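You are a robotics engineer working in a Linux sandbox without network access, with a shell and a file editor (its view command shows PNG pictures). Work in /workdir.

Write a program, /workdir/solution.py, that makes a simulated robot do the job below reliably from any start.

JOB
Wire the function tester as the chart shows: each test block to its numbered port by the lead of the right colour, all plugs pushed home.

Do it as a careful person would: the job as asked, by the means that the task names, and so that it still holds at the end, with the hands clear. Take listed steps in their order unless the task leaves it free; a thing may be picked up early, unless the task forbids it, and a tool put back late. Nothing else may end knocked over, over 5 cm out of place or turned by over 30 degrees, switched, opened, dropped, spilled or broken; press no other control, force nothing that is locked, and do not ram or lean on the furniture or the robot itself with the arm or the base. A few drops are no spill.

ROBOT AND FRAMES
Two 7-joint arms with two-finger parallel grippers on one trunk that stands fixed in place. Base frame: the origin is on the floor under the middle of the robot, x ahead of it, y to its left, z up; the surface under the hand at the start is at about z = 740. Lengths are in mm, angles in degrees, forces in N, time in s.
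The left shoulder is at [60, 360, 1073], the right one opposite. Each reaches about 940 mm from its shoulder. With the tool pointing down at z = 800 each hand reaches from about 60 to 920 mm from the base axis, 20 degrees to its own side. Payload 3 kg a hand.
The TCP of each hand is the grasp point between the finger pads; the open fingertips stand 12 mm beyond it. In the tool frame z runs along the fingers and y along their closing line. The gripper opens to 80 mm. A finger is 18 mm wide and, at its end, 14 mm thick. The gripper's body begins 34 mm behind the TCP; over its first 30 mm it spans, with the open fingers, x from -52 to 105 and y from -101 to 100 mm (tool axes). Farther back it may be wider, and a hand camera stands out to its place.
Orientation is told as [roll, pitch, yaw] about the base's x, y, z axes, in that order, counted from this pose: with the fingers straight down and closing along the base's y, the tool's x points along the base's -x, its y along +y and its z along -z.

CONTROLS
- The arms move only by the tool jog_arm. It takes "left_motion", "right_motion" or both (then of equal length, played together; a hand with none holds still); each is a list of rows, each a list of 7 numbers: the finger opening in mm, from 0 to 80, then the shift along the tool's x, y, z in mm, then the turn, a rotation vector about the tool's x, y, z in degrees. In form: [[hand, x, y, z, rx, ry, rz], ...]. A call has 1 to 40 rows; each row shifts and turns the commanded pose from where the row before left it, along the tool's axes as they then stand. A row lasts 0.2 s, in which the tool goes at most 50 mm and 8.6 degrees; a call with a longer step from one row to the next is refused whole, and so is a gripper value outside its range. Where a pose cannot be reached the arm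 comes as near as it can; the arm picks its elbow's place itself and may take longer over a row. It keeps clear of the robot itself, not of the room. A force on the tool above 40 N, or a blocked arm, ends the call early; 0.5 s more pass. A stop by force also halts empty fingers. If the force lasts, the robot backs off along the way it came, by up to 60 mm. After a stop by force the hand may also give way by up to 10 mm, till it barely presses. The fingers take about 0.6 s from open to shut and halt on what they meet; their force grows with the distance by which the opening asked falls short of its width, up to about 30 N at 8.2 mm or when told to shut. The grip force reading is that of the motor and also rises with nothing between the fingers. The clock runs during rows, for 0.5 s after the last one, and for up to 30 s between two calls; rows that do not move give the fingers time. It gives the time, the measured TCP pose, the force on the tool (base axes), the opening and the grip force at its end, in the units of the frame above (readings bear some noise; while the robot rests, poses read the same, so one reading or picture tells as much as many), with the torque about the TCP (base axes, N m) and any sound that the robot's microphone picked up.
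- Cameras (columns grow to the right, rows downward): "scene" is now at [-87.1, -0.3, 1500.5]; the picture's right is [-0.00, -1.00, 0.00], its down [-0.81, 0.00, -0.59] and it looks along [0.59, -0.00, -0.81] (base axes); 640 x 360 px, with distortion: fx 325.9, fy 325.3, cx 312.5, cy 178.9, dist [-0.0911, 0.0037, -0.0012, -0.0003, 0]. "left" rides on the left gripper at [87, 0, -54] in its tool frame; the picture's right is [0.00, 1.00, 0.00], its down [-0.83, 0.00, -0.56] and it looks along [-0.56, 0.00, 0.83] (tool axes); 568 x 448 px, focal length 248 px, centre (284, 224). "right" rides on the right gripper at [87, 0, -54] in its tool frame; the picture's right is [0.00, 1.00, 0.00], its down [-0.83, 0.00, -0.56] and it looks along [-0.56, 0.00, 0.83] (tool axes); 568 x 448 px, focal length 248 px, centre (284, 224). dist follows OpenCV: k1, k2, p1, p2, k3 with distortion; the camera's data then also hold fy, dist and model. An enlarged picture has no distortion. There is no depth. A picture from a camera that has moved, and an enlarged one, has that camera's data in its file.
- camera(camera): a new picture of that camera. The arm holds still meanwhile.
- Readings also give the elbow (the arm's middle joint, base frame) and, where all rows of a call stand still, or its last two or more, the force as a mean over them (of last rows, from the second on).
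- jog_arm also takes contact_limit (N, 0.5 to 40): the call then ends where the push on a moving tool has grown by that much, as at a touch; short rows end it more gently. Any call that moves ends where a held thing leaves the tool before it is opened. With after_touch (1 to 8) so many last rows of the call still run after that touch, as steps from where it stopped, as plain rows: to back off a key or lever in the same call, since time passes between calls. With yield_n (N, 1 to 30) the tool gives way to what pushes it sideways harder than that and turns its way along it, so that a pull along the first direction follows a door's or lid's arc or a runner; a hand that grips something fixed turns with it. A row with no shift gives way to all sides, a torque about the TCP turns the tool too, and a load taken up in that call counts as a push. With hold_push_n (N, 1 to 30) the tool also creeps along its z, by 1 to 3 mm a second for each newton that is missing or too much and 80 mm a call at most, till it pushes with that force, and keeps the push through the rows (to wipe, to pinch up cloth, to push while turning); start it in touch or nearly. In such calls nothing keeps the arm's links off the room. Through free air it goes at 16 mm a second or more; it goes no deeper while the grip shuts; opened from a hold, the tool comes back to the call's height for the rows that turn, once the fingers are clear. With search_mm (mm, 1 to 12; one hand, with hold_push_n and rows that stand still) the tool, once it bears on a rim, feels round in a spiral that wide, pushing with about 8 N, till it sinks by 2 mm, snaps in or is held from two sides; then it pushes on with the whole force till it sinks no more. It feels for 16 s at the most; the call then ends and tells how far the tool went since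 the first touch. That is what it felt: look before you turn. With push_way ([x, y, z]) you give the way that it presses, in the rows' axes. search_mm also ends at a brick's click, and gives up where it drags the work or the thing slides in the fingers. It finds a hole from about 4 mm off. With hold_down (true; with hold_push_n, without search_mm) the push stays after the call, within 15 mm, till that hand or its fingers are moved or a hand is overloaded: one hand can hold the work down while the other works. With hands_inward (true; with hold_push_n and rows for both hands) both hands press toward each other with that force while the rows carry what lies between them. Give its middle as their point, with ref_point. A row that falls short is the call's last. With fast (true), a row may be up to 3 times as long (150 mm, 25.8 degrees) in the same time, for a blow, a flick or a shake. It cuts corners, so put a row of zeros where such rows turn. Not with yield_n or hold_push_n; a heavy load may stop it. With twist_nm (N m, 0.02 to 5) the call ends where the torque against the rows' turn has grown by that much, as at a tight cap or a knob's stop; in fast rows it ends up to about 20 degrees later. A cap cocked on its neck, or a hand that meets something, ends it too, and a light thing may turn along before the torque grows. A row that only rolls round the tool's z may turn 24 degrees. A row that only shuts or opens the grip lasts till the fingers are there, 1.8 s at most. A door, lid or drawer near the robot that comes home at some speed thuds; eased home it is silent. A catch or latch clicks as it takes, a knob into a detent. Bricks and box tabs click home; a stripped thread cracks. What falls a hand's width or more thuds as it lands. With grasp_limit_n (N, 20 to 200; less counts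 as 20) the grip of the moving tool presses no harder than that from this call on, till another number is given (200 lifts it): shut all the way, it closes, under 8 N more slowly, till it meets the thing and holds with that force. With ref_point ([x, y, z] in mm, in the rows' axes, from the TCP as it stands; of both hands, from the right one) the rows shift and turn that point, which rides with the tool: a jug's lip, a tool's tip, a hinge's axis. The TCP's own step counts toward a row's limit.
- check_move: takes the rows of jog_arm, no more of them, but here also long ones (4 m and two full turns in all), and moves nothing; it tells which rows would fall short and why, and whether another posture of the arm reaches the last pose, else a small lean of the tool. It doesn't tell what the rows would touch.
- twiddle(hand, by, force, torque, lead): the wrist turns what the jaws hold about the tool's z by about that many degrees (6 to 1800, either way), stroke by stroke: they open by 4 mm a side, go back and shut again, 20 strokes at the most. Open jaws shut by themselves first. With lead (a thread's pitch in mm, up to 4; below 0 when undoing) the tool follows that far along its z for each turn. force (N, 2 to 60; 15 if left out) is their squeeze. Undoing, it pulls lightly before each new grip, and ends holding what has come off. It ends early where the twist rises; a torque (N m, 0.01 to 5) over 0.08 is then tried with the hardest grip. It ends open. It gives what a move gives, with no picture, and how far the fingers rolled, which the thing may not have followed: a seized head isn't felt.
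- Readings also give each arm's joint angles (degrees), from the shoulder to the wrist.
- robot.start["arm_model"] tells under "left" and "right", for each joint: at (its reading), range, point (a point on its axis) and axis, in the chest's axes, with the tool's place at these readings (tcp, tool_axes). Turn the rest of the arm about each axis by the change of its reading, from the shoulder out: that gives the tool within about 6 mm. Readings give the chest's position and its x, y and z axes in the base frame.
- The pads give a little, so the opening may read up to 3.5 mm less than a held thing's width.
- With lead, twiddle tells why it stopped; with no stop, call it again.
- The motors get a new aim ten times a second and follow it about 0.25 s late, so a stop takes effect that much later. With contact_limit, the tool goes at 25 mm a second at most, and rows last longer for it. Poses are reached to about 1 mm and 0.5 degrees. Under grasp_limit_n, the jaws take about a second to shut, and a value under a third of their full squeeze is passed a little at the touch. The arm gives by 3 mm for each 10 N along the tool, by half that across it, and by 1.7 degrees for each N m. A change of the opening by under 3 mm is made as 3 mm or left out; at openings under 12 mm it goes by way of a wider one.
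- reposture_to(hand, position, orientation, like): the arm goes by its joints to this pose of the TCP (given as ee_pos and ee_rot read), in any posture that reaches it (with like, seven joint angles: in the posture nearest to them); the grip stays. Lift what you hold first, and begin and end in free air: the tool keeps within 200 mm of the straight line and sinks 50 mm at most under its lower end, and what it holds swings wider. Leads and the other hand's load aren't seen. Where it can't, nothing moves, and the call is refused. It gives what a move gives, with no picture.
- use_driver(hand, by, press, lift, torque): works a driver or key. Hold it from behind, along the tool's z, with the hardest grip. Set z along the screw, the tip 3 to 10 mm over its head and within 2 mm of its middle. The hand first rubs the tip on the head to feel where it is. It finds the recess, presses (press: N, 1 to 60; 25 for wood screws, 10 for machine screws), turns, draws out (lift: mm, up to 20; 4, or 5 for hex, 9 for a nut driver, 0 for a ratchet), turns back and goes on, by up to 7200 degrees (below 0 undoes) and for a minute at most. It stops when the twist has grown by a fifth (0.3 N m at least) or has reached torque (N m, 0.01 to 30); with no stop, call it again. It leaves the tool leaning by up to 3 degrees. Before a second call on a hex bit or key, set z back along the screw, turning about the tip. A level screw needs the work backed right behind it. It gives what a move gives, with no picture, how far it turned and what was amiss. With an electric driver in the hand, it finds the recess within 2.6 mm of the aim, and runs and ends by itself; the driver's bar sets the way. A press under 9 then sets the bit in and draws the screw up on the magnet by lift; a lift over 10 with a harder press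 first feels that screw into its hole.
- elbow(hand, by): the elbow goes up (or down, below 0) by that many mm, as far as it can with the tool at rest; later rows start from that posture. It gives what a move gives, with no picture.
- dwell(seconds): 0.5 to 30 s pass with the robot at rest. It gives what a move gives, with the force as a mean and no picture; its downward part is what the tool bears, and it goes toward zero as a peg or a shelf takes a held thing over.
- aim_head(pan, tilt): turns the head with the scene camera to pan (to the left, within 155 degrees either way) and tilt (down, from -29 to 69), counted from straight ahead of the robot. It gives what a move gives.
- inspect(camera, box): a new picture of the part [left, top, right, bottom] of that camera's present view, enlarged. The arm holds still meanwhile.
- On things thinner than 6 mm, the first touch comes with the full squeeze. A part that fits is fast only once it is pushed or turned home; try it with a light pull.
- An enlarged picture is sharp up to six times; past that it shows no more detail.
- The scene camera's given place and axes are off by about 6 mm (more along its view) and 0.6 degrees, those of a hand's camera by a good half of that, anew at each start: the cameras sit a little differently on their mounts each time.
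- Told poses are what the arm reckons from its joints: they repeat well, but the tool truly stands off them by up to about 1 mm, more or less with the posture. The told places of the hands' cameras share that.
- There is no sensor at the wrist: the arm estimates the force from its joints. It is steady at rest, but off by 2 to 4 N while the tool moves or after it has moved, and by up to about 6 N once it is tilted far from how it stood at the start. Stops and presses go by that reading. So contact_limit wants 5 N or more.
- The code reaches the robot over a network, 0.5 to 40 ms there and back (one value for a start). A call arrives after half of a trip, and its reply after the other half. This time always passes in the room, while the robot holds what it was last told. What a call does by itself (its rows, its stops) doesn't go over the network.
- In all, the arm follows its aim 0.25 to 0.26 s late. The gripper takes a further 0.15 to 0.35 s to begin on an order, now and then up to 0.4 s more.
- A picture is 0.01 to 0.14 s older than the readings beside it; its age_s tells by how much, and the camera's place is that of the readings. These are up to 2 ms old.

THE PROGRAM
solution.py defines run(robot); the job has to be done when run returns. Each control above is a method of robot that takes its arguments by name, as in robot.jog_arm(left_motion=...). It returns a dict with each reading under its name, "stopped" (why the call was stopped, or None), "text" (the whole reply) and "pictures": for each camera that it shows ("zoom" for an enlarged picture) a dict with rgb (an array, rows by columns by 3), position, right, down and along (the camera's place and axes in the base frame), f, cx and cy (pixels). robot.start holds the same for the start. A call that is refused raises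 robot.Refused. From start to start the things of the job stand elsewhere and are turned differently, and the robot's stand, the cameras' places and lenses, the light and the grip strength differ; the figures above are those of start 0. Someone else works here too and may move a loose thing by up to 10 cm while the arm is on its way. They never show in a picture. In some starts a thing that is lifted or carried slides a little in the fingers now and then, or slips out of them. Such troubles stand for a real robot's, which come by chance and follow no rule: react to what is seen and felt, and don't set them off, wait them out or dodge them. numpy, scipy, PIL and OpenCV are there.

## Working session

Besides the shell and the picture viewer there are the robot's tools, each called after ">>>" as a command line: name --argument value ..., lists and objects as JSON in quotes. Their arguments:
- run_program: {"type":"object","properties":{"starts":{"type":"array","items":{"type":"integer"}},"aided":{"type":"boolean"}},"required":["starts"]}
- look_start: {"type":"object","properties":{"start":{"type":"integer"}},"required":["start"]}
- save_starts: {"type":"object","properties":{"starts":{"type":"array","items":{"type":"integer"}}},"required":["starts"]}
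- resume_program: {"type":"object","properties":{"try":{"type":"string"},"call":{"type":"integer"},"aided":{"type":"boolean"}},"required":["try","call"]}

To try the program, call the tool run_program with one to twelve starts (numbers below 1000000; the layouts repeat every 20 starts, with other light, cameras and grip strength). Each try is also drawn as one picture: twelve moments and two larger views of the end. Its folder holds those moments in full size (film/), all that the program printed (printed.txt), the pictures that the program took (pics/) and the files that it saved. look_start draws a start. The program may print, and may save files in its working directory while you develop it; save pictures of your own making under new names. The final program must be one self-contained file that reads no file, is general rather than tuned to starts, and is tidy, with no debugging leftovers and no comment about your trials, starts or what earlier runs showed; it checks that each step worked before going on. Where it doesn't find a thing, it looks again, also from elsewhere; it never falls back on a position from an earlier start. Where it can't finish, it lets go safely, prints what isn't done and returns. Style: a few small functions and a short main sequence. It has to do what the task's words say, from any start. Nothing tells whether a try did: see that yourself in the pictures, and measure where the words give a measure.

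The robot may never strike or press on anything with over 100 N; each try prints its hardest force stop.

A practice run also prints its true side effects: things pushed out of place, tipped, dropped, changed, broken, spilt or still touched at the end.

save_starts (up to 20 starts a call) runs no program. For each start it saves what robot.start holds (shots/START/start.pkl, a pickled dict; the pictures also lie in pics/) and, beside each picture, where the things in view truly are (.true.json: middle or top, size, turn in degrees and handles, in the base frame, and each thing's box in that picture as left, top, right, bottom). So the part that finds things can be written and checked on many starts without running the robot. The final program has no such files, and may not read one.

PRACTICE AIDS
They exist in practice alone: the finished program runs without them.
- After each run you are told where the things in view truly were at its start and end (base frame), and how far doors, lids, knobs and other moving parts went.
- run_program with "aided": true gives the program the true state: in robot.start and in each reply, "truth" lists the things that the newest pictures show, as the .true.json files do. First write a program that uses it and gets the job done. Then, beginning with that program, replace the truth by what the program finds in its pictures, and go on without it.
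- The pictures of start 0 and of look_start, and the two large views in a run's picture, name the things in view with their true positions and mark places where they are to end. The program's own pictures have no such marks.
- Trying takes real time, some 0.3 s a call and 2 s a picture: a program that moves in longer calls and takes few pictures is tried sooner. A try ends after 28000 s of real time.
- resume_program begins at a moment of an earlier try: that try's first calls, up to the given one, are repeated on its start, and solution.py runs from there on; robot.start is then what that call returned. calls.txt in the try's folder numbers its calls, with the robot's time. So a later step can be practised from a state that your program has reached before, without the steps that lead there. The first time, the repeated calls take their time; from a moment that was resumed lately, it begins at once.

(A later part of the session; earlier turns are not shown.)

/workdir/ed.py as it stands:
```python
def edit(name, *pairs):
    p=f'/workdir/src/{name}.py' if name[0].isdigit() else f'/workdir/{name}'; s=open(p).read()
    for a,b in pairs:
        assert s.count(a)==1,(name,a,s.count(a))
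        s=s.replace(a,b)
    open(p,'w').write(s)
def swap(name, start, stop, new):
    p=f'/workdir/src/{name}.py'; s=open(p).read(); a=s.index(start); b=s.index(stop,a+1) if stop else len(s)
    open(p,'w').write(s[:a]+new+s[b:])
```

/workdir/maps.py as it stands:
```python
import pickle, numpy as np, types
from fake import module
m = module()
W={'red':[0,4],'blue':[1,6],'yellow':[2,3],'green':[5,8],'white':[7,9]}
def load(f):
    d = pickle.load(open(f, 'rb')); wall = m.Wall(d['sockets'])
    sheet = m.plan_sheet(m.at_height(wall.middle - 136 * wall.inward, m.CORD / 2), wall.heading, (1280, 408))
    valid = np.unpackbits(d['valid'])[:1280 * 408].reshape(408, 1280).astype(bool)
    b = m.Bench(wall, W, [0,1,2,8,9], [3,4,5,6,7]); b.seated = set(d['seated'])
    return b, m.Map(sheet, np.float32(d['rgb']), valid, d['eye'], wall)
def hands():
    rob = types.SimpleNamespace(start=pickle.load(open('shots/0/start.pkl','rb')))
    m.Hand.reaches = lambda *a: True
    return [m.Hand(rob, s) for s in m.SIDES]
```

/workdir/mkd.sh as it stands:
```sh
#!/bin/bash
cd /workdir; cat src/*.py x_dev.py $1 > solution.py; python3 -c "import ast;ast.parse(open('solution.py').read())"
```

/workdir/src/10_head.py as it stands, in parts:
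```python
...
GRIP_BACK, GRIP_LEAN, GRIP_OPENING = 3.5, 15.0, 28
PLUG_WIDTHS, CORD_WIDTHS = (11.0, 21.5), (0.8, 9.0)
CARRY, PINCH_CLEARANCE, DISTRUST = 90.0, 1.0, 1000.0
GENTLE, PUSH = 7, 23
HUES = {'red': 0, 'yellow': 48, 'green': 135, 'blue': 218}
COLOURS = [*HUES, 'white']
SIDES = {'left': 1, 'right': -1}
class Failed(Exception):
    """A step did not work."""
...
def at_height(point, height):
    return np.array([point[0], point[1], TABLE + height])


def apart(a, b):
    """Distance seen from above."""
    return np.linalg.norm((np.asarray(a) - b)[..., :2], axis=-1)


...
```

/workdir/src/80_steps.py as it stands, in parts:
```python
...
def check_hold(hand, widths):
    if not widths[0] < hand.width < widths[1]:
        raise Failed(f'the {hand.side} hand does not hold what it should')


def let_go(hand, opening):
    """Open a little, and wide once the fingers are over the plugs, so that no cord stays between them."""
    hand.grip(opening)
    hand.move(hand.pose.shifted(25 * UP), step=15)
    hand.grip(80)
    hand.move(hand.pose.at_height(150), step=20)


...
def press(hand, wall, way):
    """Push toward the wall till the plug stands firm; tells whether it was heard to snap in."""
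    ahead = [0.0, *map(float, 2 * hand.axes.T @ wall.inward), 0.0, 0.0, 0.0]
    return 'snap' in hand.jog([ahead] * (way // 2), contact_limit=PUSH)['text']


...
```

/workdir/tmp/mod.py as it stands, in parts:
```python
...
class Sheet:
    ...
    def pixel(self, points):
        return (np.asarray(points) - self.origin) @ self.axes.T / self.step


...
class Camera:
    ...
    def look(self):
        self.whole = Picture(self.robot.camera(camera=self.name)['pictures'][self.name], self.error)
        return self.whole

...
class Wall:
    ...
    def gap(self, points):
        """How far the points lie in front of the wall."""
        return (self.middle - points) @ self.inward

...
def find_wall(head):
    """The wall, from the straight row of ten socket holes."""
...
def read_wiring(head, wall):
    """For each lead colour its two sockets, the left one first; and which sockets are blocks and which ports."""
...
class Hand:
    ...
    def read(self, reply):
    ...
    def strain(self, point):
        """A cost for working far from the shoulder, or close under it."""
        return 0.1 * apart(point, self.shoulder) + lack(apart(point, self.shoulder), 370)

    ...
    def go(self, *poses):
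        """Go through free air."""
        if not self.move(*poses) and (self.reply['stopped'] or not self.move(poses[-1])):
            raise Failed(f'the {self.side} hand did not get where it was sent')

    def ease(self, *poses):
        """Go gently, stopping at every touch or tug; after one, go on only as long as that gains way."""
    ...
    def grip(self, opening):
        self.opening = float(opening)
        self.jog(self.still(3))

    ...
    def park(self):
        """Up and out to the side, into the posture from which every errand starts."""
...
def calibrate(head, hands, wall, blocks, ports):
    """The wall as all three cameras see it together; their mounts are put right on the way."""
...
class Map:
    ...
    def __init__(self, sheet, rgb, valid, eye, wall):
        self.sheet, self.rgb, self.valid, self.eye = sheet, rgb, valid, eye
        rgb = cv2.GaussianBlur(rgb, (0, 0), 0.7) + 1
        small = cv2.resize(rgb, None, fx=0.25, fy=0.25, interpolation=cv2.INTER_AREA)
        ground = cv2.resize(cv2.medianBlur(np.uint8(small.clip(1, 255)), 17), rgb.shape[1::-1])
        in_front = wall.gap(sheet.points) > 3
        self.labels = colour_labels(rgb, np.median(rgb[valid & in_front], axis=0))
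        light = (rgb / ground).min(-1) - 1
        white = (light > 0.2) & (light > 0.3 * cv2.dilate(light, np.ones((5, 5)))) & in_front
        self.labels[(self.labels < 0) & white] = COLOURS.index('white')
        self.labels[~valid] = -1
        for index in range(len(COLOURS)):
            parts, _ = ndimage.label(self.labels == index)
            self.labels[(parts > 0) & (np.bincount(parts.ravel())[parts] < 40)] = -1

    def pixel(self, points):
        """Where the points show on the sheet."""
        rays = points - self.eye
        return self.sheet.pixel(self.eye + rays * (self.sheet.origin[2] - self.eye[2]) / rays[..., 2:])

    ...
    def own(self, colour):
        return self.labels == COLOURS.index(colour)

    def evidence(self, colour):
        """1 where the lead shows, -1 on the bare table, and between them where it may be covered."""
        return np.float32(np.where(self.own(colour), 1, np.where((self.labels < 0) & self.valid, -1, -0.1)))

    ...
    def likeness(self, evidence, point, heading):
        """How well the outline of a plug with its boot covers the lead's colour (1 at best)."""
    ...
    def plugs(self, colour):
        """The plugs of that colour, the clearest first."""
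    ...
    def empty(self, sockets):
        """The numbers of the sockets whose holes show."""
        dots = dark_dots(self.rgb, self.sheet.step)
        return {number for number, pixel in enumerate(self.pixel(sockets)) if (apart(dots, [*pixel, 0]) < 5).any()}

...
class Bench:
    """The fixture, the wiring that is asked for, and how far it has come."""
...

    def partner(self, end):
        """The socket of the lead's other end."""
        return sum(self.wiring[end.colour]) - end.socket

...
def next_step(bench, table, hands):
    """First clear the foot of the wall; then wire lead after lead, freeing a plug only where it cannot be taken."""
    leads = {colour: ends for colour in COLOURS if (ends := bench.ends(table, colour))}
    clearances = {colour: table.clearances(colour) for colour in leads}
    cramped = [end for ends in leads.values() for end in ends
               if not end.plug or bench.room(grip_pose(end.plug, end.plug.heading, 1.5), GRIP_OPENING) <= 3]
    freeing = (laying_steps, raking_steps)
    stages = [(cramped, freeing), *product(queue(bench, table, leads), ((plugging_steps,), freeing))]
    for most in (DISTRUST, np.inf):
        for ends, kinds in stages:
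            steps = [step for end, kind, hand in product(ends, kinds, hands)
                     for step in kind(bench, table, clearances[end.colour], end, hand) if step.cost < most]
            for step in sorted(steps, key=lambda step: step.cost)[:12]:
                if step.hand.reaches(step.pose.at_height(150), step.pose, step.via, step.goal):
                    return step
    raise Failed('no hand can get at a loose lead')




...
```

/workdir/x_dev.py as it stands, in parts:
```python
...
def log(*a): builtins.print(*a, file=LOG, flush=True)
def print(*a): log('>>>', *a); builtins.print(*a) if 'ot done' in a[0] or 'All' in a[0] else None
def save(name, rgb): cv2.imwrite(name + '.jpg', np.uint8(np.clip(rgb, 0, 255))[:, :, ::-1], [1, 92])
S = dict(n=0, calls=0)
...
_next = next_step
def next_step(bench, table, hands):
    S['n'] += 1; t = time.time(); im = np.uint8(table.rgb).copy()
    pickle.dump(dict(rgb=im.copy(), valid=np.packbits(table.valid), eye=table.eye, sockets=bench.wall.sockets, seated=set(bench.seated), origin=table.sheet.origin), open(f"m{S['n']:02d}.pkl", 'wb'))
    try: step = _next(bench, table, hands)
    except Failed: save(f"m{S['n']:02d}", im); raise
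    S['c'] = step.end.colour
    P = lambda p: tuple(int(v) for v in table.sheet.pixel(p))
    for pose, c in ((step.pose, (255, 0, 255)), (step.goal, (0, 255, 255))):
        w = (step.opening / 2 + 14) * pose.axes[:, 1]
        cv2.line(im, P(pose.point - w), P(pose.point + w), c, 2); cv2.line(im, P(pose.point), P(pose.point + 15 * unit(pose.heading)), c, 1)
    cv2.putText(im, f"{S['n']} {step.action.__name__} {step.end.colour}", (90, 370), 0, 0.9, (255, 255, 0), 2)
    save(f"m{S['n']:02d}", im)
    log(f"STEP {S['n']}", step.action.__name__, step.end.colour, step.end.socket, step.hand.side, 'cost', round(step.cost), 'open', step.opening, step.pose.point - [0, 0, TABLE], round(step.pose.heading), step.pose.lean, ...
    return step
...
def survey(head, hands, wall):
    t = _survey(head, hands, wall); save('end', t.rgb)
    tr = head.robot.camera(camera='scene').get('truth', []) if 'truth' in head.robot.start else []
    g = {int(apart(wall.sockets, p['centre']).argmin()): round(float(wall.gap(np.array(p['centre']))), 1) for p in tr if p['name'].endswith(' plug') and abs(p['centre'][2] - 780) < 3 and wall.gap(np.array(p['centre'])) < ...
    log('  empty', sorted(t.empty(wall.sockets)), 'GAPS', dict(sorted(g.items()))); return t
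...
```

View /workdir/tmp/a.png

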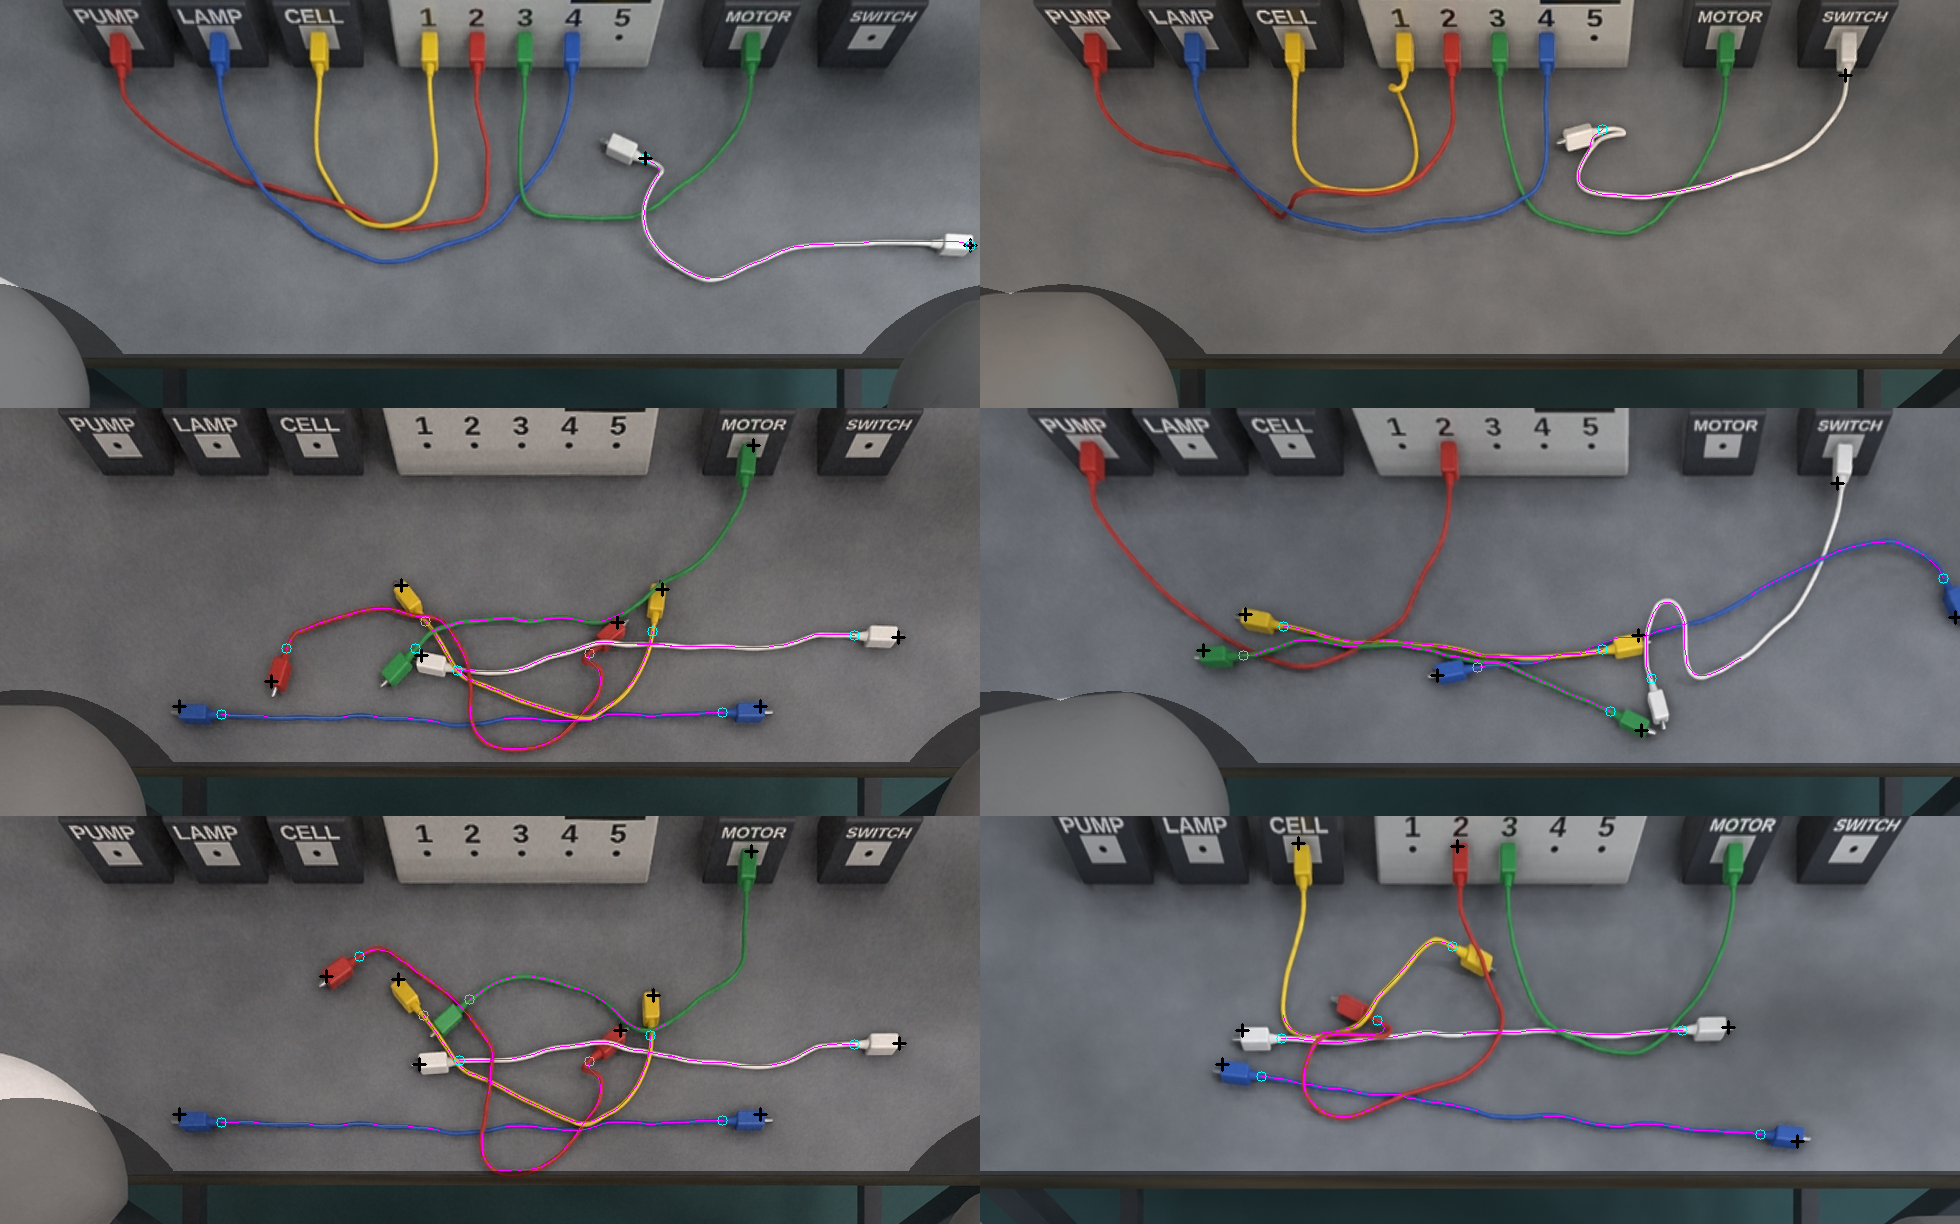

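```bash
cd /workdir && python3 - <<'EOF'
from maps import *
b,t=load('runs/017_start102/m28.pkl')
print([(p.point,p.heading) for p in t.plugs('white')])
pal = np.array([[255,40,40],[255,230,0],[0,200,0],[40,90,255],[255,255,255],[70,70,70]])
import cv2
d=cv2.GaussianBlur(np.float32(t.own('white')),(0,0),6); print(d[225:265,1080:1140].max(), t.rgb[245,1108], t.rgb[215,1108])
cv2.imwrite('tmp/a.png',cv2.resize(np.uint8(np.hstack([t.rgb[190:320,1020:1200],pal[t.labels][190:320,1020:1200]])),None,fx=3,fy=3)[:,:,::-1])
print(t.likeness(t.evidence('white'),np.array([343,-458,747.5]),-90))
EOF
grep -n "17.9" runs/017_start100/log.txt | grep GAPS | head -2; grep -n "pop" runs/017_start100/log.txt | cut -c1-60;  grep -n "^STEP 1[1-4] " runs/017_start100/log.txt | cut -c1-40
```

```text
[(array([ 437.11842883, -127.55371812,  747.5       ]), np.float64(67.27464928971105))]
0.8275977 [245. 248. 249.] [135. 139. 144.]
0.2110003966096012
175:  empty [0, 1, 2, 3, 4, 5, 6, 7, 9] GAPS {8: 17.9}
189:  empty [0, 1, 2, 3, 4, 5, 6, 7, 9] GAPS {8: 17.9}
196:   480s l 2 {'contact_limit': 7} [359.2 111.8 105.4] 90 
159:STEP 11 lay_out green 5 left cost 11
176:STEP 12 lay_out green 5 left cost 50
190:STEP 13 lay_out green 5 left cost 65
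205:STEP 14 plug_in yellow 3 right cost 
```

View /workdir/tmp/a.png

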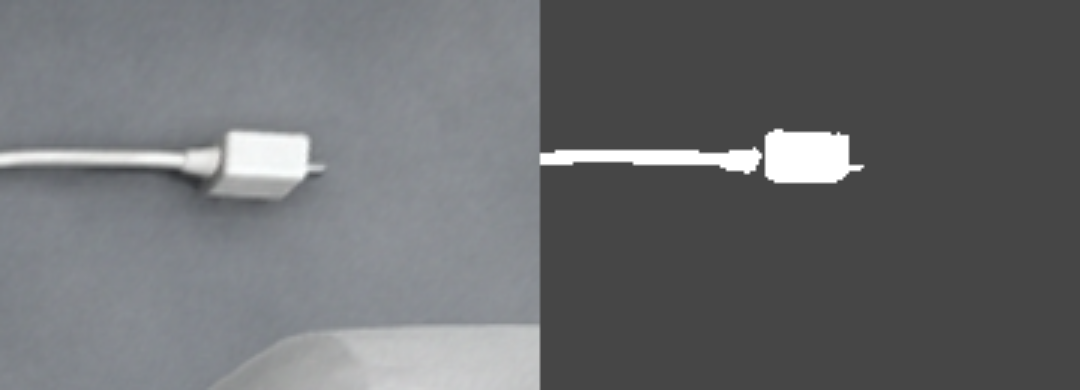

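```bash
cd /workdir && cat > t_w2.py <<'EOF'
from maps import *
import cv2,glob
fs=['runs/017_start102/m28.pkl']+[f'runs/017_start{s}/m0{k}.pkl' for s,k in ((7,1),(100,8),(119,7),(115,5),(116,4),(111,6),(109,4))]+[f'runs/015_start{s}/m01.pkl' for s in (2,3,4,12)]
ims=[]
for f in fs:
    b,t=load(f); ps=t.plugs('white'); ev=t.evidence('white'); print(f[9:],[(round(t.likeness(ev,p.point,p.heading),2)) for p in ps],end=' ')
    u,v=np.int32(t.pixel(ps[-1].point if 'm28' not in f else np.array([343,-458,747.5]))); c=(slice(v-25,v+25),slice(u-35,u+35))
    ims.append(np.vstack([t.rgb[c],np.dstack([t.own('white')[c]*255]*3)]))
cv2.imwrite('tmp/a.png',cv2.resize(np.uint8(np.hstack(ims)),None,fx=2.2,fy=2.2)[:,:,::-1]); print()
EOF
python3 t_w2.py; python3 - <<'EOF'
from ed import *
edit('60_map',('''        light = (rgb / ground).min(-1) - 1
        white = (light > 0.2) & (light > 0.3 * cv2.dilate(light, np.ones((5, 5)))) & in_front
        self.labels[(self.labels < 0) & white] = COLOURS.index('white')''','''        light, warmth = (rgb / ground).min(-1) - 1, (rgb / ground) @ [1, 0, -1]
        white = (light > 0.2) & (light > 0.3 * cv2.dilate(light, np.ones((5, 5))))
        shaded = ndimage.binary_dilation(white, iterations=7) & ~ndimage.binary_dilation(self.labels >= 0, iterations=3)
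        self.labels[(self.labels < 0) & (white | shaded & (warmth > 0.055)) & in_front] = COLOURS.index('white')'''))
EOF
python3 t_w2.py
```

```text
start102/m28.pkl [np.float64(0.33)] start7/m01.pkl [np.float64(0.67), np.float64(0.65)] start100/m08.pkl [np.float64(0.63), np.float64(0.57)] start119/m07.pkl [np.float64(0.66), np.float64(0.62)] start115/m05.pkl [np.float64(0.64), np.float64(0.58)] start116/m04.pkl [np.float64(0.69), np.float64(0.6)] start111/m06.pkl [np.float64(0.56), np.float64(0.29)] start109/m04.pkl [np.float64(0.61), np.float64(0.56)] start2/m01.pkl [np.float64(0.61), np.float64(0.56)] start3/m01.pkl [np.float64(0.62), np.float64(0.59)] start4/m01.pkl [np.float64(0.69), np.float64(0.63)] start12/m01.pkl [np.float64(0.66), np.float64(0.6)] 
start102/m28.pkl [np.float64(0.6), np.float64(0.58)] start7/m01.pkl [np.float64(0.9), np.float64(0.73)] start100/m08.pkl [np.float64(0.77), np.float64(0.71)] start119/m07.pkl [np.float64(0.74), np.float64(0.73)] start115/m05.pkl [np.float64(0.74), np.float64(0.64)] start116/m04.pkl [np.float64(0.82), np.float64(0.76)] start111/m06.pkl [np.float64(0.77), np.float64(0.32)] start109/m04.pkl [np.float64(0.7), np.float64(0.64)] start2/m01.pkl [np.float64(0.69), np.float64(0.66)] start3/m01.pkl [np.float64(0.78), np.float64(0.76), np.float64(0.26)] start4/m01.pkl [np.float64(0.78), np.float64(0.69)] start12/m01.pkl [np.float64(0.79), np.float64(0.75)] 
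```

View /workdir/tmp/a.png

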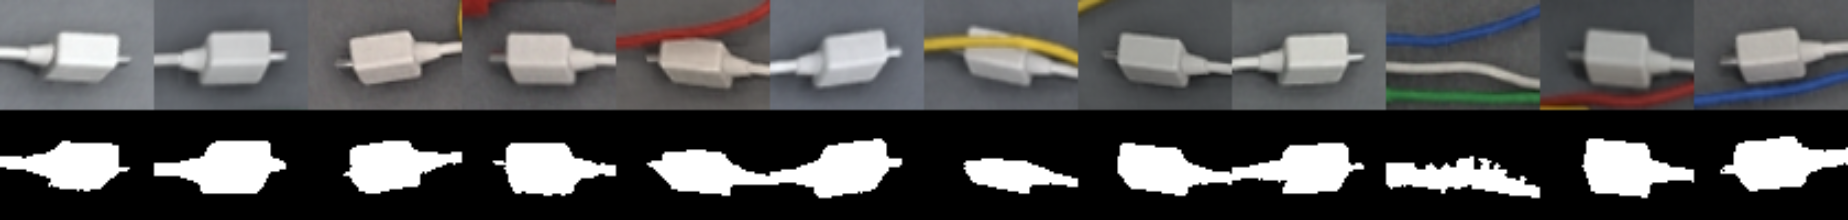

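```bash
cd /workdir && python3 - <<'EOF'
from ed import *
edit('60_map',("~ndimage.binary_dilation(self.labels >= 0, iterations=3)","~ndimage.binary_dilation(self.labels >= 0, iterations=5)"),("(warmth > 0.055)","(warmth > 0.065)"))
EOF
python3 t_w2.py | sed 's/np.float64//g'; cat > t_w3.py <<'EOF'
from maps import *
import glob,collections
C=collections.Counter()
for f in sorted(glob.glob('runs/01[57]_*/m*.pkl'))[::4]+glob.glob('tmp/L*.pkl'):
    b,t=load(f)
    for c in m.COLOURS:
        ps=[p for p in t.plugs(c) if b.wall.gap(p.point)>12 or all(m.apart(p.point,b.wall.sockets[s])>45 for s in b.seated)]; want=len(set(W[c])-b.seated)
        if want:
            C[c,len(ps)-want]+=1
            if len(ps)>want: ev=t.evidence(c); print(f[5:],c,[round(float(t.likeness(ev,p.point,p.heading)),2) for p in ps])
print(sorted(C.items()))
EOF
python3 t_w3.py
```

```text
start102/m28.pkl [(0.5), (0.47)] start7/m01.pkl [(0.89), (0.72)] start100/m08.pkl [(0.7), (0.68)] start119/m07.pkl [(0.71), (0.68)] start115/m05.pkl [(0.7), (0.6)] start116/m04.pkl [(0.78), (0.71)] start111/m06.pkl [(0.73), (0.3)] start109/m04.pkl [(0.65), (0.62)] start2/m01.pkl [(0.65), (0.6)] start3/m01.pkl [(0.73), (0.71)] start4/m01.pkl [(0.73), (0.69)] start12/m01.pkl [(0.73), (0.73)] 
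015_start7/m38.pkl red [0.64, 0.29]
017_start100/m16.pkl red [0.74, 0.64, 0.37]
017_start109/m24.pkl white [0.81, 0.58]
017_start109/m28.pkl white [0.79, 0.57]
017_start109/m44.pkl white [0.83, 0.55]
017_start111/m36.pkl white [0.84, 0.79, 0.34, 0.3]
017_start115/m16.pkl white [0.94, 0.72, 0.37]
13.pkl white [0.73, 0.67, 0.29]
[(('blue', 0), 101), (('green', -1), 4), (('green', 0), 78), (('red', 0), 69), (('red', 1), 2), (('white', 0), 128), (('white', 1), 5), (('white', 2), 1), (('yellow', -1), 1), (('yellow', 0), 74)]
```

```bash
cd /workdir && cat >> src/80_steps.py <<'EOF'


def press_again(bench, hand, socket):
    """Take a seated plug and push it once more, as a tug on its cord may have drawn it out a little."""
    seat = bench.seat(socket)
    hand.opening = float(GRIP_OPENING)
    hand.go(seat.at_height(150), seat.at_height(CARRY))
    hand.ease(seat)
    hand.grip(0)
    try:
        check_hold(hand, PLUG_WIDTHS)
        press(hand, bench.wall, 24)
    finally:
        let_go(hand, GRIP_OPENING)
EOF
cat > src/90_main.py <<'EOF'


# ---------------------------------------------------------------- the job

def read_bench(head, hands):
    """Read the chart and measure the fixture; if that fails, again with the head at other angles."""
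    for pan, tilt in HEAD_VIEWS:
        head.robot.aim_head(pan=pan, tilt=tilt)
        head.look()
        try:
            wall = find_wall(head)
            wiring, blocks, ports = read_wiring(head, wall)
            return Bench(calibrate(head, hands, wall, blocks, ports), wiring, blocks, ports)
        except Failed as reason:
            print(f'Looking again: {reason}.')
    raise Failed('the chart or the sockets cannot be made out, so no lead is plugged in')


def find_step(bench, head, hands):
    """The next step, or None if all plugs are in; if none is found, again with the head at other angles."""
    for pan, tilt in HEAD_VIEWS:
        head.robot.aim_head(pan=pan, tilt=tilt)
        table = survey(head, hands, bench.wall)
        bench.seated -= table.empty(bench.wall.sockets)
        if not bench.loose():
            return None
        if step := next_step(bench, table, hands):
            return step
    raise Failed(f'no hand can get at what is still loose ({bench.loose()})')


def wire(bench, head, hands):
    """Step after step till all plugs are in; tells whether there was anything to do."""
    steps = 0
    while step := find_step(bench, head, hands):
        if steps == MOST_STEPS:
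            raise Failed(f'after many tries some leads are still loose ({bench.loose()})')
        steps += 1
        try:
            step.action(bench, step)
        except Failed as reason:
            print(f'Trying otherwise: {reason}.')
            bench.setbacks.append(step)
        step.hand.park()
    return steps > 0


def press_all(bench, hands):
    for hand in hands:
        for socket, place in enumerate(bench.wall.sockets):
            if hand is min(hands, key=lambda hand: hand.strain(place)):
                try:
                    press_again(bench, hand, socket)
                except Failed as reason:
                    print(f'A plug was not pushed a second time: {reason}.')
        hand.park()


def run(robot):
    head, hands = Camera(robot, 'scene'), [Hand(robot, side) for side in SIDES]
    for hand in hands:
        hand.park()
    try:
        bench = read_bench(head, hands)
        wire(bench, head, hands)
        press_all(bench, hands)
        wire(bench, head, hands)
        print('All leads are plugged in as the chart shows.')
    except Failed as reason:
        print(f'Not done: {reason}.')
EOF
python3 - <<'EOF'
from ed import *
edit('90_main',('''    """Step after step till all plugs are in; tells whether there was anything to do."""
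    steps = 0
    while step := find_step(bench, head, hands):
        if steps == MOST_STEPS:
            raise Failed(f'after many tries some leads are still loose ({bench.loose()})')
        steps += 1
''','''    """Step after step, till all plugs are seen to be in."""
    for _ in range(MOST_STEPS):
        step = find_step(bench, head, hands)
        if step is None:
            return
'''),("    return steps > 0\n","    raise Failed(f'after many tries some leads are still loose ({bench.loose()})')\n"))
edit('10_head',("GENTLE, PUSH = 7, 23\n","GENTLE, PUSH = 7, 23\nHEAD_VIEWS, MOST_STEPS = ((0, 47), (6, 43), (-6, 51), (12, 47)), 70\n"))
edit('70_plan',("    for most in (DISTRUST, np.inf):","    for most in DISTRUST * np.array([1, 2, 3, 5, np.inf]):"),("    raise Failed('no hand can get at a loose lead')\n",""),
('''    def partner(self''','''    def loose(self):
        """The colours of the leads that are not yet plugged in at both ends, as one text."""
        return ', '.join(colour for colour, sockets in self.wiring.items() if not self.seated.issuperset(sockets))

    def partner(self'''))
edit('x_dev.py',('''    try: step = _next(bench, table, hands)
    except Failed: save(f"m{S['n']:02d}", im); raise''','''    step = _next(bench, table, hands)
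    if not step: save(f"m{S['n']:02d}", im); log('NOSTEP', S['n']); return'''))
s=open('x_dev.py').read()+'''_pa = press_again
def press_again(bench, hand, socket):
    log('PRESS', socket); _pa(bench, hand, socket)
'''; open('x_dev.py','w').write(s)
EOF
./mkd.sh; python3 t_first.py | cut -c1-100 | head -20
```

```text
0 lay_out red 4 right 72 43 [ 455. -191.  753.] -137 0 gap 72 [ 371. -214.  756.] -90 1.6
1 lay_out red 0 left 111 59 [445. 338. 754.] 148 -9 gap 70 [327. 297. 756.] 90 2.3
2 lay_out red 4 right 68 59 [ 442. -308.  753.] -142 0 gap 92 [ 346. -300.  756.] -90 1.2
3 lay_out yellow 2 left 74 59 [426.  91. 753.] 145 0 gap 79 [277. 103. 756.] 90 1.0
4 lay_out yellow 3 right 72 33 [ 481. -136.  753.] -128 0 gap 88 [ 366. -267.  756.] -90 1.6
5 lay_out red 0 left 77 43 [578. 192. 753.] 140 0 gap 88 [501. 316. 756.] 90 2.1
6 lay_out red 0 left 77 59 [533. 322. 753.] 141 0 gap 86 [479. 402. 756.] 90 1.9
7 lay_out red 4 right 75 24 [ 501. -252.  753.] -118 0 gap 104 [ 392. -317.  756.] -91 1.2
8 lay_out red 4 right 80 14 [ 448. -240.  753.] -87 0 gap 114 [ 389. -346.  756.] -91 1.2
9 lay_out red 0 left 57 33 [433. 220. 753.] 133 0 gap 94 [339. 289. 756.] 90 2.1
10 lay_out yellow 2 left 72 59 [488. 255. 753.] 149 0 gap 84 [408. 287. 756.] 89 1.2
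11 lay_out blue 6 right 52 14 [ 416. -109.  753.] -74 0 gap 108 [ 384. -120.  756.] -90 1.4
12 lay_out green 5 left 79 24 [486. 191. 753.] 51 0 gap 84 [333. 223. 756.] 91 1.7
13 lay_out green 8 right 59 14 [ 473. -219.  753.] -72 0 gap 109 [ 338. -195.  756.] -90 2.2
14 lay_out red 4 right 81 59 [ 528. -138.  753.] -141 0 gap 84 [ 392. -238.  756.] -90 2.3
15 lay_out red 4 right 58 24 [ 423. -156.  753.] -118 0 gap 92 [ 375. -177.  756.] -89 1.1
16 lay_out white 9 right 66 43 [ 493. -338.  753.] -140 0 gap 88 [ 441. -350.  756.] -90 2.0
17 lay_out yellow 2 left 95 59 [604. 146. 754.] 151 -9 gap 66 [425. 175. 756.] 91 1.9
18 rake yellow 3 right 203 0 [ 541. -163.  754.] -180 -10 gap 19 [ 475. -164.  754.] -180 1.9
19 lay_out red 0 left 83 59 [508. 225. 754.] 150 -9 gap 66 [434. 255. 756.] 90 1.8
```

>>> run_program --starts '[200,202,219,215,216,211,209,207]' --aided true

```text
start 200: the program ran to its end; ended at 1000 s after 630 calls; force stops 0; side effects: none; picture: runs/018_start200/film.png
truly, at the start (base frame, mm): red lead middle [459.0, 39.0, 743.0]; red plug middle [466.0, 315.0, 747.0], turned -91.0 degrees; red plug middle [447.0, -236.0, 747.0], turned -99.0 degrees; blue lead middle [281.0, 70.0, 743.0]; blue plug middle [282.0, 346.0, 747.0], turned -89.0 degrees; blue plug middle [284.0, -206.0, 747.0], turned -84.0 degrees; yellow lead middle [505.0, 115.0, 743.0]; yellow plug middle [512.0, 301.0, 747.0], turned -103.0 degrees; yellow plug middle [494.0, -70.0, 747.0], turned -81.0 degrees; green lead middle [424.0, -154.0, 743.0]; green plug middle [439.0, 61.0, 747.0], turned 80.0 degrees; green plug middle [411.0, -370.0, 747.0], turned -134.0 degrees; white lead middle [375.0, 10.0, 743.0]; white plug middle [336.0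, 232.0, 747.0], turned 103.0 degrees; white plug middle [409.0, -213.0, 747.0], turned 96.0 degrees; wiring chart middle [782.0, 126.0, 906.0], turned -86.0 degrees
truly, at the end (base frame, mm): red lead middle [460.0, 170.0, 773.0]; red plug middle [508.0, 403.0, 780.0], turned -15.0 degrees; red plug middle [508.0, 65.0, 780.0], turned 21.0 degrees; blue lead middle [393.0, 132.0, 755.0]; blue plug middle [508.0, 310.0, 780.0], turned -26.0 degrees; blue plug middle [508.0, -25.0, 780.0], turned -103.0 degrees; yellow lead middle [473.0, 116.0, 768.0]; yellow plug middle [508.0, 215.0, 780.0], turned -120.0 degrees; yellow plug middle [508.0, 110.0, 780.0], turned -90.0 degrees; green lead middle [435.0, -78.0, 765.0]; green plug middle [508.0, 20.0, 780.0], turned 53.0 degrees; green plug middle [508.0, -195.0, 780.0], turned -90.0 degrees; white lead middle [459.0, -133.0, 771.0]; white plug middle [508.0, -69.0, 780.0], turned 62.0 degrees; white plug middle [508.0, -309.0, 780.0], turned -164.0 degrees
All leads are plugged in as the chart shows.

start 202: the program ran to its end; ended at 1832 s after 1320 calls; force stops 2, the hardest at 40 N; side effects: none; picture: runs/018_start202/film.png
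truly, at the start (base frame, mm): red lead middle [421.0, -88.0, 743.0]; red plug middle [404.0, 187.0, 747.0], turned -86.0 degrees; red plug middle [433.0, -364.0, 747.0], turned -94.0 degrees; blue lead middle [281.0, 104.0, 743.0]; blue plug middle [282.0, 380.0, 747.0], turned -89.0 degrees; blue plug middle [285.0, -172.0, 747.0], turned -84.0 degrees; yellow lead middle [456.0, 12.0, 743.0]; yellow plug middle [460.0, 198.0, 747.0], turned -102.0 degrees; yellow plug middle [448.0, -174.0, 747.0], turned -80.0 degrees; green lead middle [320.0, 13.0, 743.0]; green plug middle [302.0, 228.0, 747.0], turned -84.0 degrees; green plug middle [344.0, -202.0, 747.0], turned -89.0 degrees; white lead middle [378.0, -18.0, 743.0]; white plug middle [364.0, 207.0, 747.0], turned -87.0 degrees; white plug middle [388.0, -244.0, 747.0], turned -80.0 degrees; wiring chart middle [767.0, -86.0, 906.0], turned -92.0 degrees
truly, at the end (base frame, mm): red lead middle [393.0, 178.0, 756.0]; red plug middle [508.0, 355.0, 780.0], turned -25.0 degrees; red plug middle [508.0, 15.0, 780.0], turned 131.0 degrees; blue lead middle [344.0, 111.0, 755.0]; blue plug middle [282.0, 372.0, 747.0], turned 71.0 degrees; blue plug middle [508.0, -75.0, 780.0], turned 99.0 degrees; yellow lead middle [421.0, 135.0, 759.0]; yellow plug middle [508.0, 165.0, 780.0], turned -2.0 degrees; yellow plug middle [508.0, 60.0, 780.0], turned 143.0 degrees; green lead middle [412.0, -127.0, 765.0]; green plug middle [508.0, -30.0, 780.0], turned -90.0 degrees; green plug middle [508.0, -245.0, 780.0], turned -172.0 degrees; white lead middle [413.0, -230.0, 765.0]; white plug middle [508.0, -120.0, 780.0], turned -90.0 degrees; white plug middle [508.0, -360.0, 780.0], turned -90.0 degrees
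Not done: after many tries some leads are still loose (blue).

start 219: the program ran to its end; ended at 953 s after 631 calls; force stops 0; side effects: test green lead a on the floor; test green lead b on the floor; picture: runs/018_start219/film.png
truly, at the start (base frame, mm): red lead middle [517.0, 7.0, 743.0]; red plug middle [501.0, 282.0, 747.0], turned -86.0 degrees; red plug middle [527.0, -269.0, 747.0], turned -94.0 degrees; blue lead middle [341.0, 49.0, 743.0]; blue plug middle [374.0, 322.0, 747.0], turned -95.0 degrees; blue plug middle [314.0, -226.0, 747.0], turned -90.0 degrees; yellow lead middle [555.0, -1.0, 743.0]; yellow plug middle [543.0, 185.0, 747.0], turned -97.0 degrees; yellow plug middle [564.0, -186.0, 747.0], turned -75.0 degrees; green lead middle [450.0, -101.0, 743.0]; green plug middle [445.0, 115.0, 747.0], turned -88.0 degrees; green plug middle [459.0, -316.0, 747.0], turned -92.0 degrees; white lead middle [407.0, -23.0, 743.0]; white plug middle [409.0, 202.0, 747.0], turned -91.0 degrees; white plug middle [401.0, -249.0, 747.0], turned -84.0 degrees; stickers carton middle [873.0, 503.0, 845.0], turned -91.0 degrees
truly, at the end (base frame, mm): red lead middle [451.0, 217.0, 753.0]; red plug middle [558.0, 405.0, 780.0], turned 121.0 degrees; red plug middle [558.0, 65.0, 780.0], turned 166.0 degrees; blue lead middle [439.0, 141.0, 756.0]; blue plug middle [558.0, 310.0, 780.0], turned 93.0 degrees; blue plug middle [558.0, -25.0, 780.0], turned -170.0 degrees; yellow lead middle [462.0, 154.0, 762.0]; yellow plug middle [558.0, 215.0, 780.0], turned -90.0 degrees; yellow plug middle [558.0, 110.0, 780.0], turned -90.0 degrees; green lead middle [550.0, -754.0, 6.0]; green plug middle [485.0, -613.0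, 8.0], turned -16.0 degrees; green plug middle [456.0, -818.0, 7.0], turned 33.0 degrees; white lead middle [465.0, -202.0, 760.0]; white plug middle [558.0, -70.0, 779.0], turned 91.0 degrees; white plug middle [558.0, -310.0, 780.0], turned -34.0 degrees
Not done: no hand can get at what is still loose (green).

start 215: the program ran to its end; ended at 1191 s after 754 calls; force stops 1, the hardest at 103 N; side effects: none; picture: runs/018_start215/film.png
truly, at the start (base frame, mm): red lead middle [453.0, 68.0, 743.0]; red plug middle [480.0, 342.0, 747.0], turned -95.0 degrees; red plug middle [421.0, -206.0, 747.0], turned -103.0 degrees; blue lead middle [285.0, 36.0, 743.0]; blue plug middle [294.0, 312.0, 747.0], turned 89.0 degrees; blue plug middle [286.0, -240.0, 747.0], turned 88.0 degrees; yellow lead middle [474.0, 84.0, 743.0]; yellow plug middle [492.0, 268.0, 747.0], turned -106.0 degrees; yellow plug middle [453.0, -101.0, 747.0], turned -84.0 degrees; green lead middle [308.0, 26.0, 743.0]; green plug middle [304.0, 242.0, 747.0], turned 159.0 degrees; green plug middle [318.0, -189.0, 747.0], turned -75.0 degrees; white lead middle [332.0, 112.0, 744.0]; white plug middle [356.0, 337.0, 747.0], turned -103.0 degrees; white plug middle [302.0, -111.0, 748.0], turned -98.0 degrees; wiring chart middle [801.0, 113.0, 906.0], turned -94.0 degrees
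truly, at the end (base frame, mm): red lead middle [405.0, 282.0, 755.0]; red plug middle [508.0, 455.0, 780.0], turned 90.0 degrees; red plug middle [508.0, 115.0, 780.0], turned 90.0 degrees; blue lead middle [435.0, 142.0, 770.0]; blue plug middle [508.0, 360.0, 780.0], turned -19.0 degrees; blue plug middle [508.0, 25.0, 780.0], turned 76.0 degrees; yellow lead middle [432.0, 189.0, 761.0]; yellow plug middle [508.0, 160.0, 779.0], turned -167.0 degrees; yellow plug middle [508.0, 265.0, 780.0], turned -90.0 degrees; green lead middle [408.0, -28.0, 761.0]; green plug middle [508.0, 70.0, 780.0], turned -50.0 degrees; green plug middle [508.0, -145.0, 780.0], turned -160.0 degrees; white lead middle [410.0, -123.0, 757.0]; white plug middle [508.0, -20.0, 779.0], turned 3.0 degrees; white plug middle [508.0, -260.0, 780.0], turned -53.0 degrees
All leads are plugged in as the chart shows.

start 216: the program ran to its end; ended at 847 s after 559 calls; force stops 0; side effects: none; picture: runs/018_start216/film.png
truly, at the start (base frame, mm): red lead middle [535.0, -2.0, 743.0]; red plug middle [539.0, 274.0, 747.0], turned -91.0 degrees; red plug middle [526.0, -278.0, 747.0], turned -97.0 degrees; blue lead middle [354.0, 110.0, 743.0]; blue plug middle [392.0, 383.0, 747.0], turned -96.0 degrees; blue plug middle [321.0, -164.0, 747.0], turned -91.0 degrees; yellow lead middle [529.0, -2.0, 745.0]; yellow plug middle [500.0, 181.0, 747.0], turned 139.0 degrees; yellow plug middle [579.0, -181.0, 747.0], turned -67.0 degrees; green lead middle [375.0, -83.0, 743.0]; green plug middle [369.0, 133.0, 747.0], turned -88.0 degrees; green plug middle [384.0, -299.0, 747.0], turned -92.0 degrees; white lead middle [490.0, -154.0, 743.0]; white plug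 middle [496.0, 72.0, 747.0], turned 81.0 degrees; white plug middle [477.0, -379.0, 747.0], turned 76.0 degrees; wiring chart middle [833.0, -17.0, 906.0], turned -89.0 degrees
truly, at the end (base frame, mm): red lead middle [448.0, 164.0, 755.0]; red plug middle [558.0, 354.0, 780.0], turned 37.0 degrees; red plug middle [558.0, 15.0, 780.0], turned -82.0 degrees; blue lead middle [444.0, 109.0, 758.0]; blue plug middle [558.0, 260.0, 780.0], turned 68.0 degrees; blue plug middle [558.0, -75.0, 780.0], turned 165.0 degrees; yellow lead middle [492.0, 68.0, 762.0]; yellow plug middle [558.0, 165.0, 780.0], turned -90.0 degrees; yellow plug middle [558.0, 60.0, 780.0], turned -89.0 degrees; green lead middle [474.0, -103.0, 764.0]; green plug middle [558.0, -30.0, 780.0], turned -17.0 degrees; green plug middle [558.0, -245.0, 780.0], turned 97.0 degrees; white lead middle [474.0, -178.0, 756.0]; white plug middle [438.0, 42.0, 748.0], turned -86.0 degrees; white plug middle [558.0, -360.0, 780.0], turned -92.0 degrees
Not done: no hand can get at what is still loose (white).

start 211: the program ran to its end; ended at 1204 s after 763 calls; force stops 2, the hardest at 40 N; side effects: none; picture: runs/018_start211/film.png
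truly, at the start (base frame, mm): red lead middle [456.0, 271.0, 743.0]; red plug middle [413.0, 543.0, 747.0], turned -84.0 degrees; red plug middle [496.0, -1.0, 747.0], turned -83.0 degrees; blue lead middle [363.0, 96.0, 743.0]; blue plug middle [306.0, 365.0, 747.0], turned -71.0 degrees; blue plug middle [426.0, -172.0, 747.0], turned -73.0 degrees; yellow lead middle [452.0, 140.0, 743.0]; yellow plug middle [464.0, 323.0, 747.0], turned 47.0 degrees; yellow plug middle [462.0, -45.0, 747.0], turned -91.0 degrees; green lead middle [316.0, 73.0, 743.0]; green plug middle [332.0, 288.0, 747.0], turned -81.0 degrees; green plug middle [307.0, -143.0, 747.0], turned -144.0 degrees; white lead middle [434.0, 52.0, 743.0]; white plug middle [388.0, 273.0, 747.0], turned -81.0 degrees; white plug middle [479.0, -169.0, 747.0], turned -74.0 degrees; wiring chart middle [786.0, 125.0, 906.0], turned -83.0 degrees
truly, at the end (base frame, mm): red lead middle [406.0, 309.0, 755.0]; red plug middle [508.0, 505.0, 780.0], turned -91.0 degrees; red plug middle [508.0, 165.0, 779.0], turned -90.0 degrees; blue lead middle [462.0, 196.0, 782.0]; blue plug middle [508.0, 409.0, 780.0], turned 92.0 degrees; blue plug middle [508.0, 74.0, 780.0], turned -74.0 degrees; yellow lead middle [416.0, 246.0, 763.0]; yellow plug middle [508.0, 315.0, 780.0], turned 90.0 degrees; yellow plug middle [508.0, 210.0, 780.0], turned 90.0 degrees; green lead middle [415.0, 20.0, 759.0]; green plug middle [508.0, 120.0, 780.0], turned 90.0 degrees; green plug middle [508.0, -95.0, 780.0], turned -90.0 degrees; white lead middle [440.0, -47.0, 774.0]; white plug middle [508.0, 31.0, 780.0], turned -79.0 degrees; white plug middle [508.0, -210.0, 779.0], turned 179.0 degrees
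All leads are plugged in as the chart shows.

start 209: the program ran to its end; ended at 884 s after 556 calls; force stops 0; side effects: none; picture: runs/018_start209/film.png
truly, at the start (base frame, mm): red lead middle [460.0, -1.0, 743.0]; red plug middle [421.0, 272.0, 747.0], turned 25.0 degrees; red plug middle [490.0, -275.0, 747.0], turned 124.0 degrees; blue lead middle [293.0, -30.0, 743.0]; blue plug middle [288.0, 245.0, 747.0], turned -83.0 degrees; blue plug middle [302.0, -306.0, 747.0], turned -74.0 degrees; yellow lead middle [466.0, 124.0, 745.0]; yellow plug middle [477.0, 309.0, 747.0], turned -142.0 degrees; yellow plug middle [452.0, -61.0, 748.0], turned -83.0 degrees; green lead middle [321.0, -19.0, 743.0]; green plug middle [334.0, 196.0, 747.0], turned -91.0 degrees; green plug middle [318.0, -234.0, 747.0], turned -69.0 degrees; white lead middle [341.0, 64.0, 744.0]; white plug middle [372.0, 288.0, 747.0], turned 82.0 degrees; white plug middle [311.0, -160.0, 748.0], turned -96.0 degrees; wiring chart middle [784.0, 193.0, 906.0], turned -83.0 degrees
truly, at the end (base frame, mm): red lead middle [458.0, 223.0, 778.0]; red plug middle [508.0, 454.0, 780.0], turned -100.0 degrees; red plug middle [508.0, 114.0, 780.0], turned -87.0 degrees; blue lead middle [411.0, 161.0, 757.0]; blue plug middle [508.0, 360.0, 780.0], turned -160.0 degrees; blue plug middle [508.0, 25.0, 780.0], turned 109.0 degrees; yellow lead middle [420.0, 231.0, 760.0]; yellow plug middle [508.0, 265.0, 780.0], turned -9.0 degrees; yellow plug middle [508.0, 160.0, 780.0], turned -89.0 degrees; green lead middle [407.0, -35.0, 758.0]; green plug middle [508.0, 70.0, 780.0], turned 20.0 degrees; green plug middle [508.0, -145.0, 780.0], turned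 163.0 degrees; white lead middle [464.0, -81.0, 771.0]; white plug middle [508.0, -20.0, 780.0], turned 47.0 degrees; white plug middle [508.0, -259.0, 780.0], turned -176.0 degrees
All leads are plugged in as the chart shows.

start 207: the program ran to its end; ended at 952 s after 634 calls; force stops 0; side effects: none; picture: runs/018_start207/film.png
truly, at the start (base frame, mm): red lead middle [512.0, -74.0, 743.0]; red plug middle [498.0, 201.0, 747.0], turned -87.0 degrees; red plug middle [522.0, -350.0, 747.0], turned -95.0 degrees; blue lead middle [396.0, -88.0, 743.0]; blue plug middle [430.0, 186.0, 747.0], turned -96.0 degrees; blue plug middle [367.0, -362.0, 747.0], turned -91.0 degrees; yellow lead middle [556.0, -24.0, 743.0]; yellow plug middle [568.0, 162.0, 747.0], turned -105.0 degrees; yellow plug middle [540.0, -209.0, 747.0], turned -82.0 degrees; green lead middle [443.0, -223.0, 743.0]; green plug middle [433.0, -8.0, 747.0], turned -86.0 degrees; green plug middle [458.0, -438.0, 747.0], turned -91.0 degrees; white lead middle [472.0, -59.0, 743.0]; white plug middle [464.0, 167.0, 747.0], turned -89.0 degrees; white plug middle [474.0, -285.0, 747.0], turned -82.0 degrees; stickers carton middle [923.0, 403.0, 845.0], turned -91.0 degrees
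truly, at the end (base frame, mm): red lead middle [500.0, 118.0, 755.0]; red plug middle [608.0, 305.0, 780.0], turned -106.0 degrees; red plug middle [608.0, -35.0, 780.0], turned -39.0 degrees; blue lead middle [489.0, 43.0, 757.0]; blue plug middle [608.0, 210.0, 780.0], turned 86.0 degrees; blue plug middle [608.0, -125.0, 780.0], turned -133.0 degrees; yellow lead middle [512.0, 71.0, 764.0]; yellow plug middle [608.0, 115.0, 780.0], turned -178.0 degrees; yellow plug middle [608.0, 10.0, 780.0], turned 9.0 degrees; green lead middle [507.0, -190.0, 759.0]; green plug middle [608.0, -80.0, 780.0], turned 17.0 degrees; green plug middle [608.0, -295.0, 780.0], turned 132.0 degrees; white lead middle [505.0, -284.0, 756.0]; white plug middle [608.0, -170.0, 779.0], turned 12.0 degrees; white plug middle [608.0, -410.0, 779.0], turned -138.0 degrees
All leads are plugged in as the chart shows.
```

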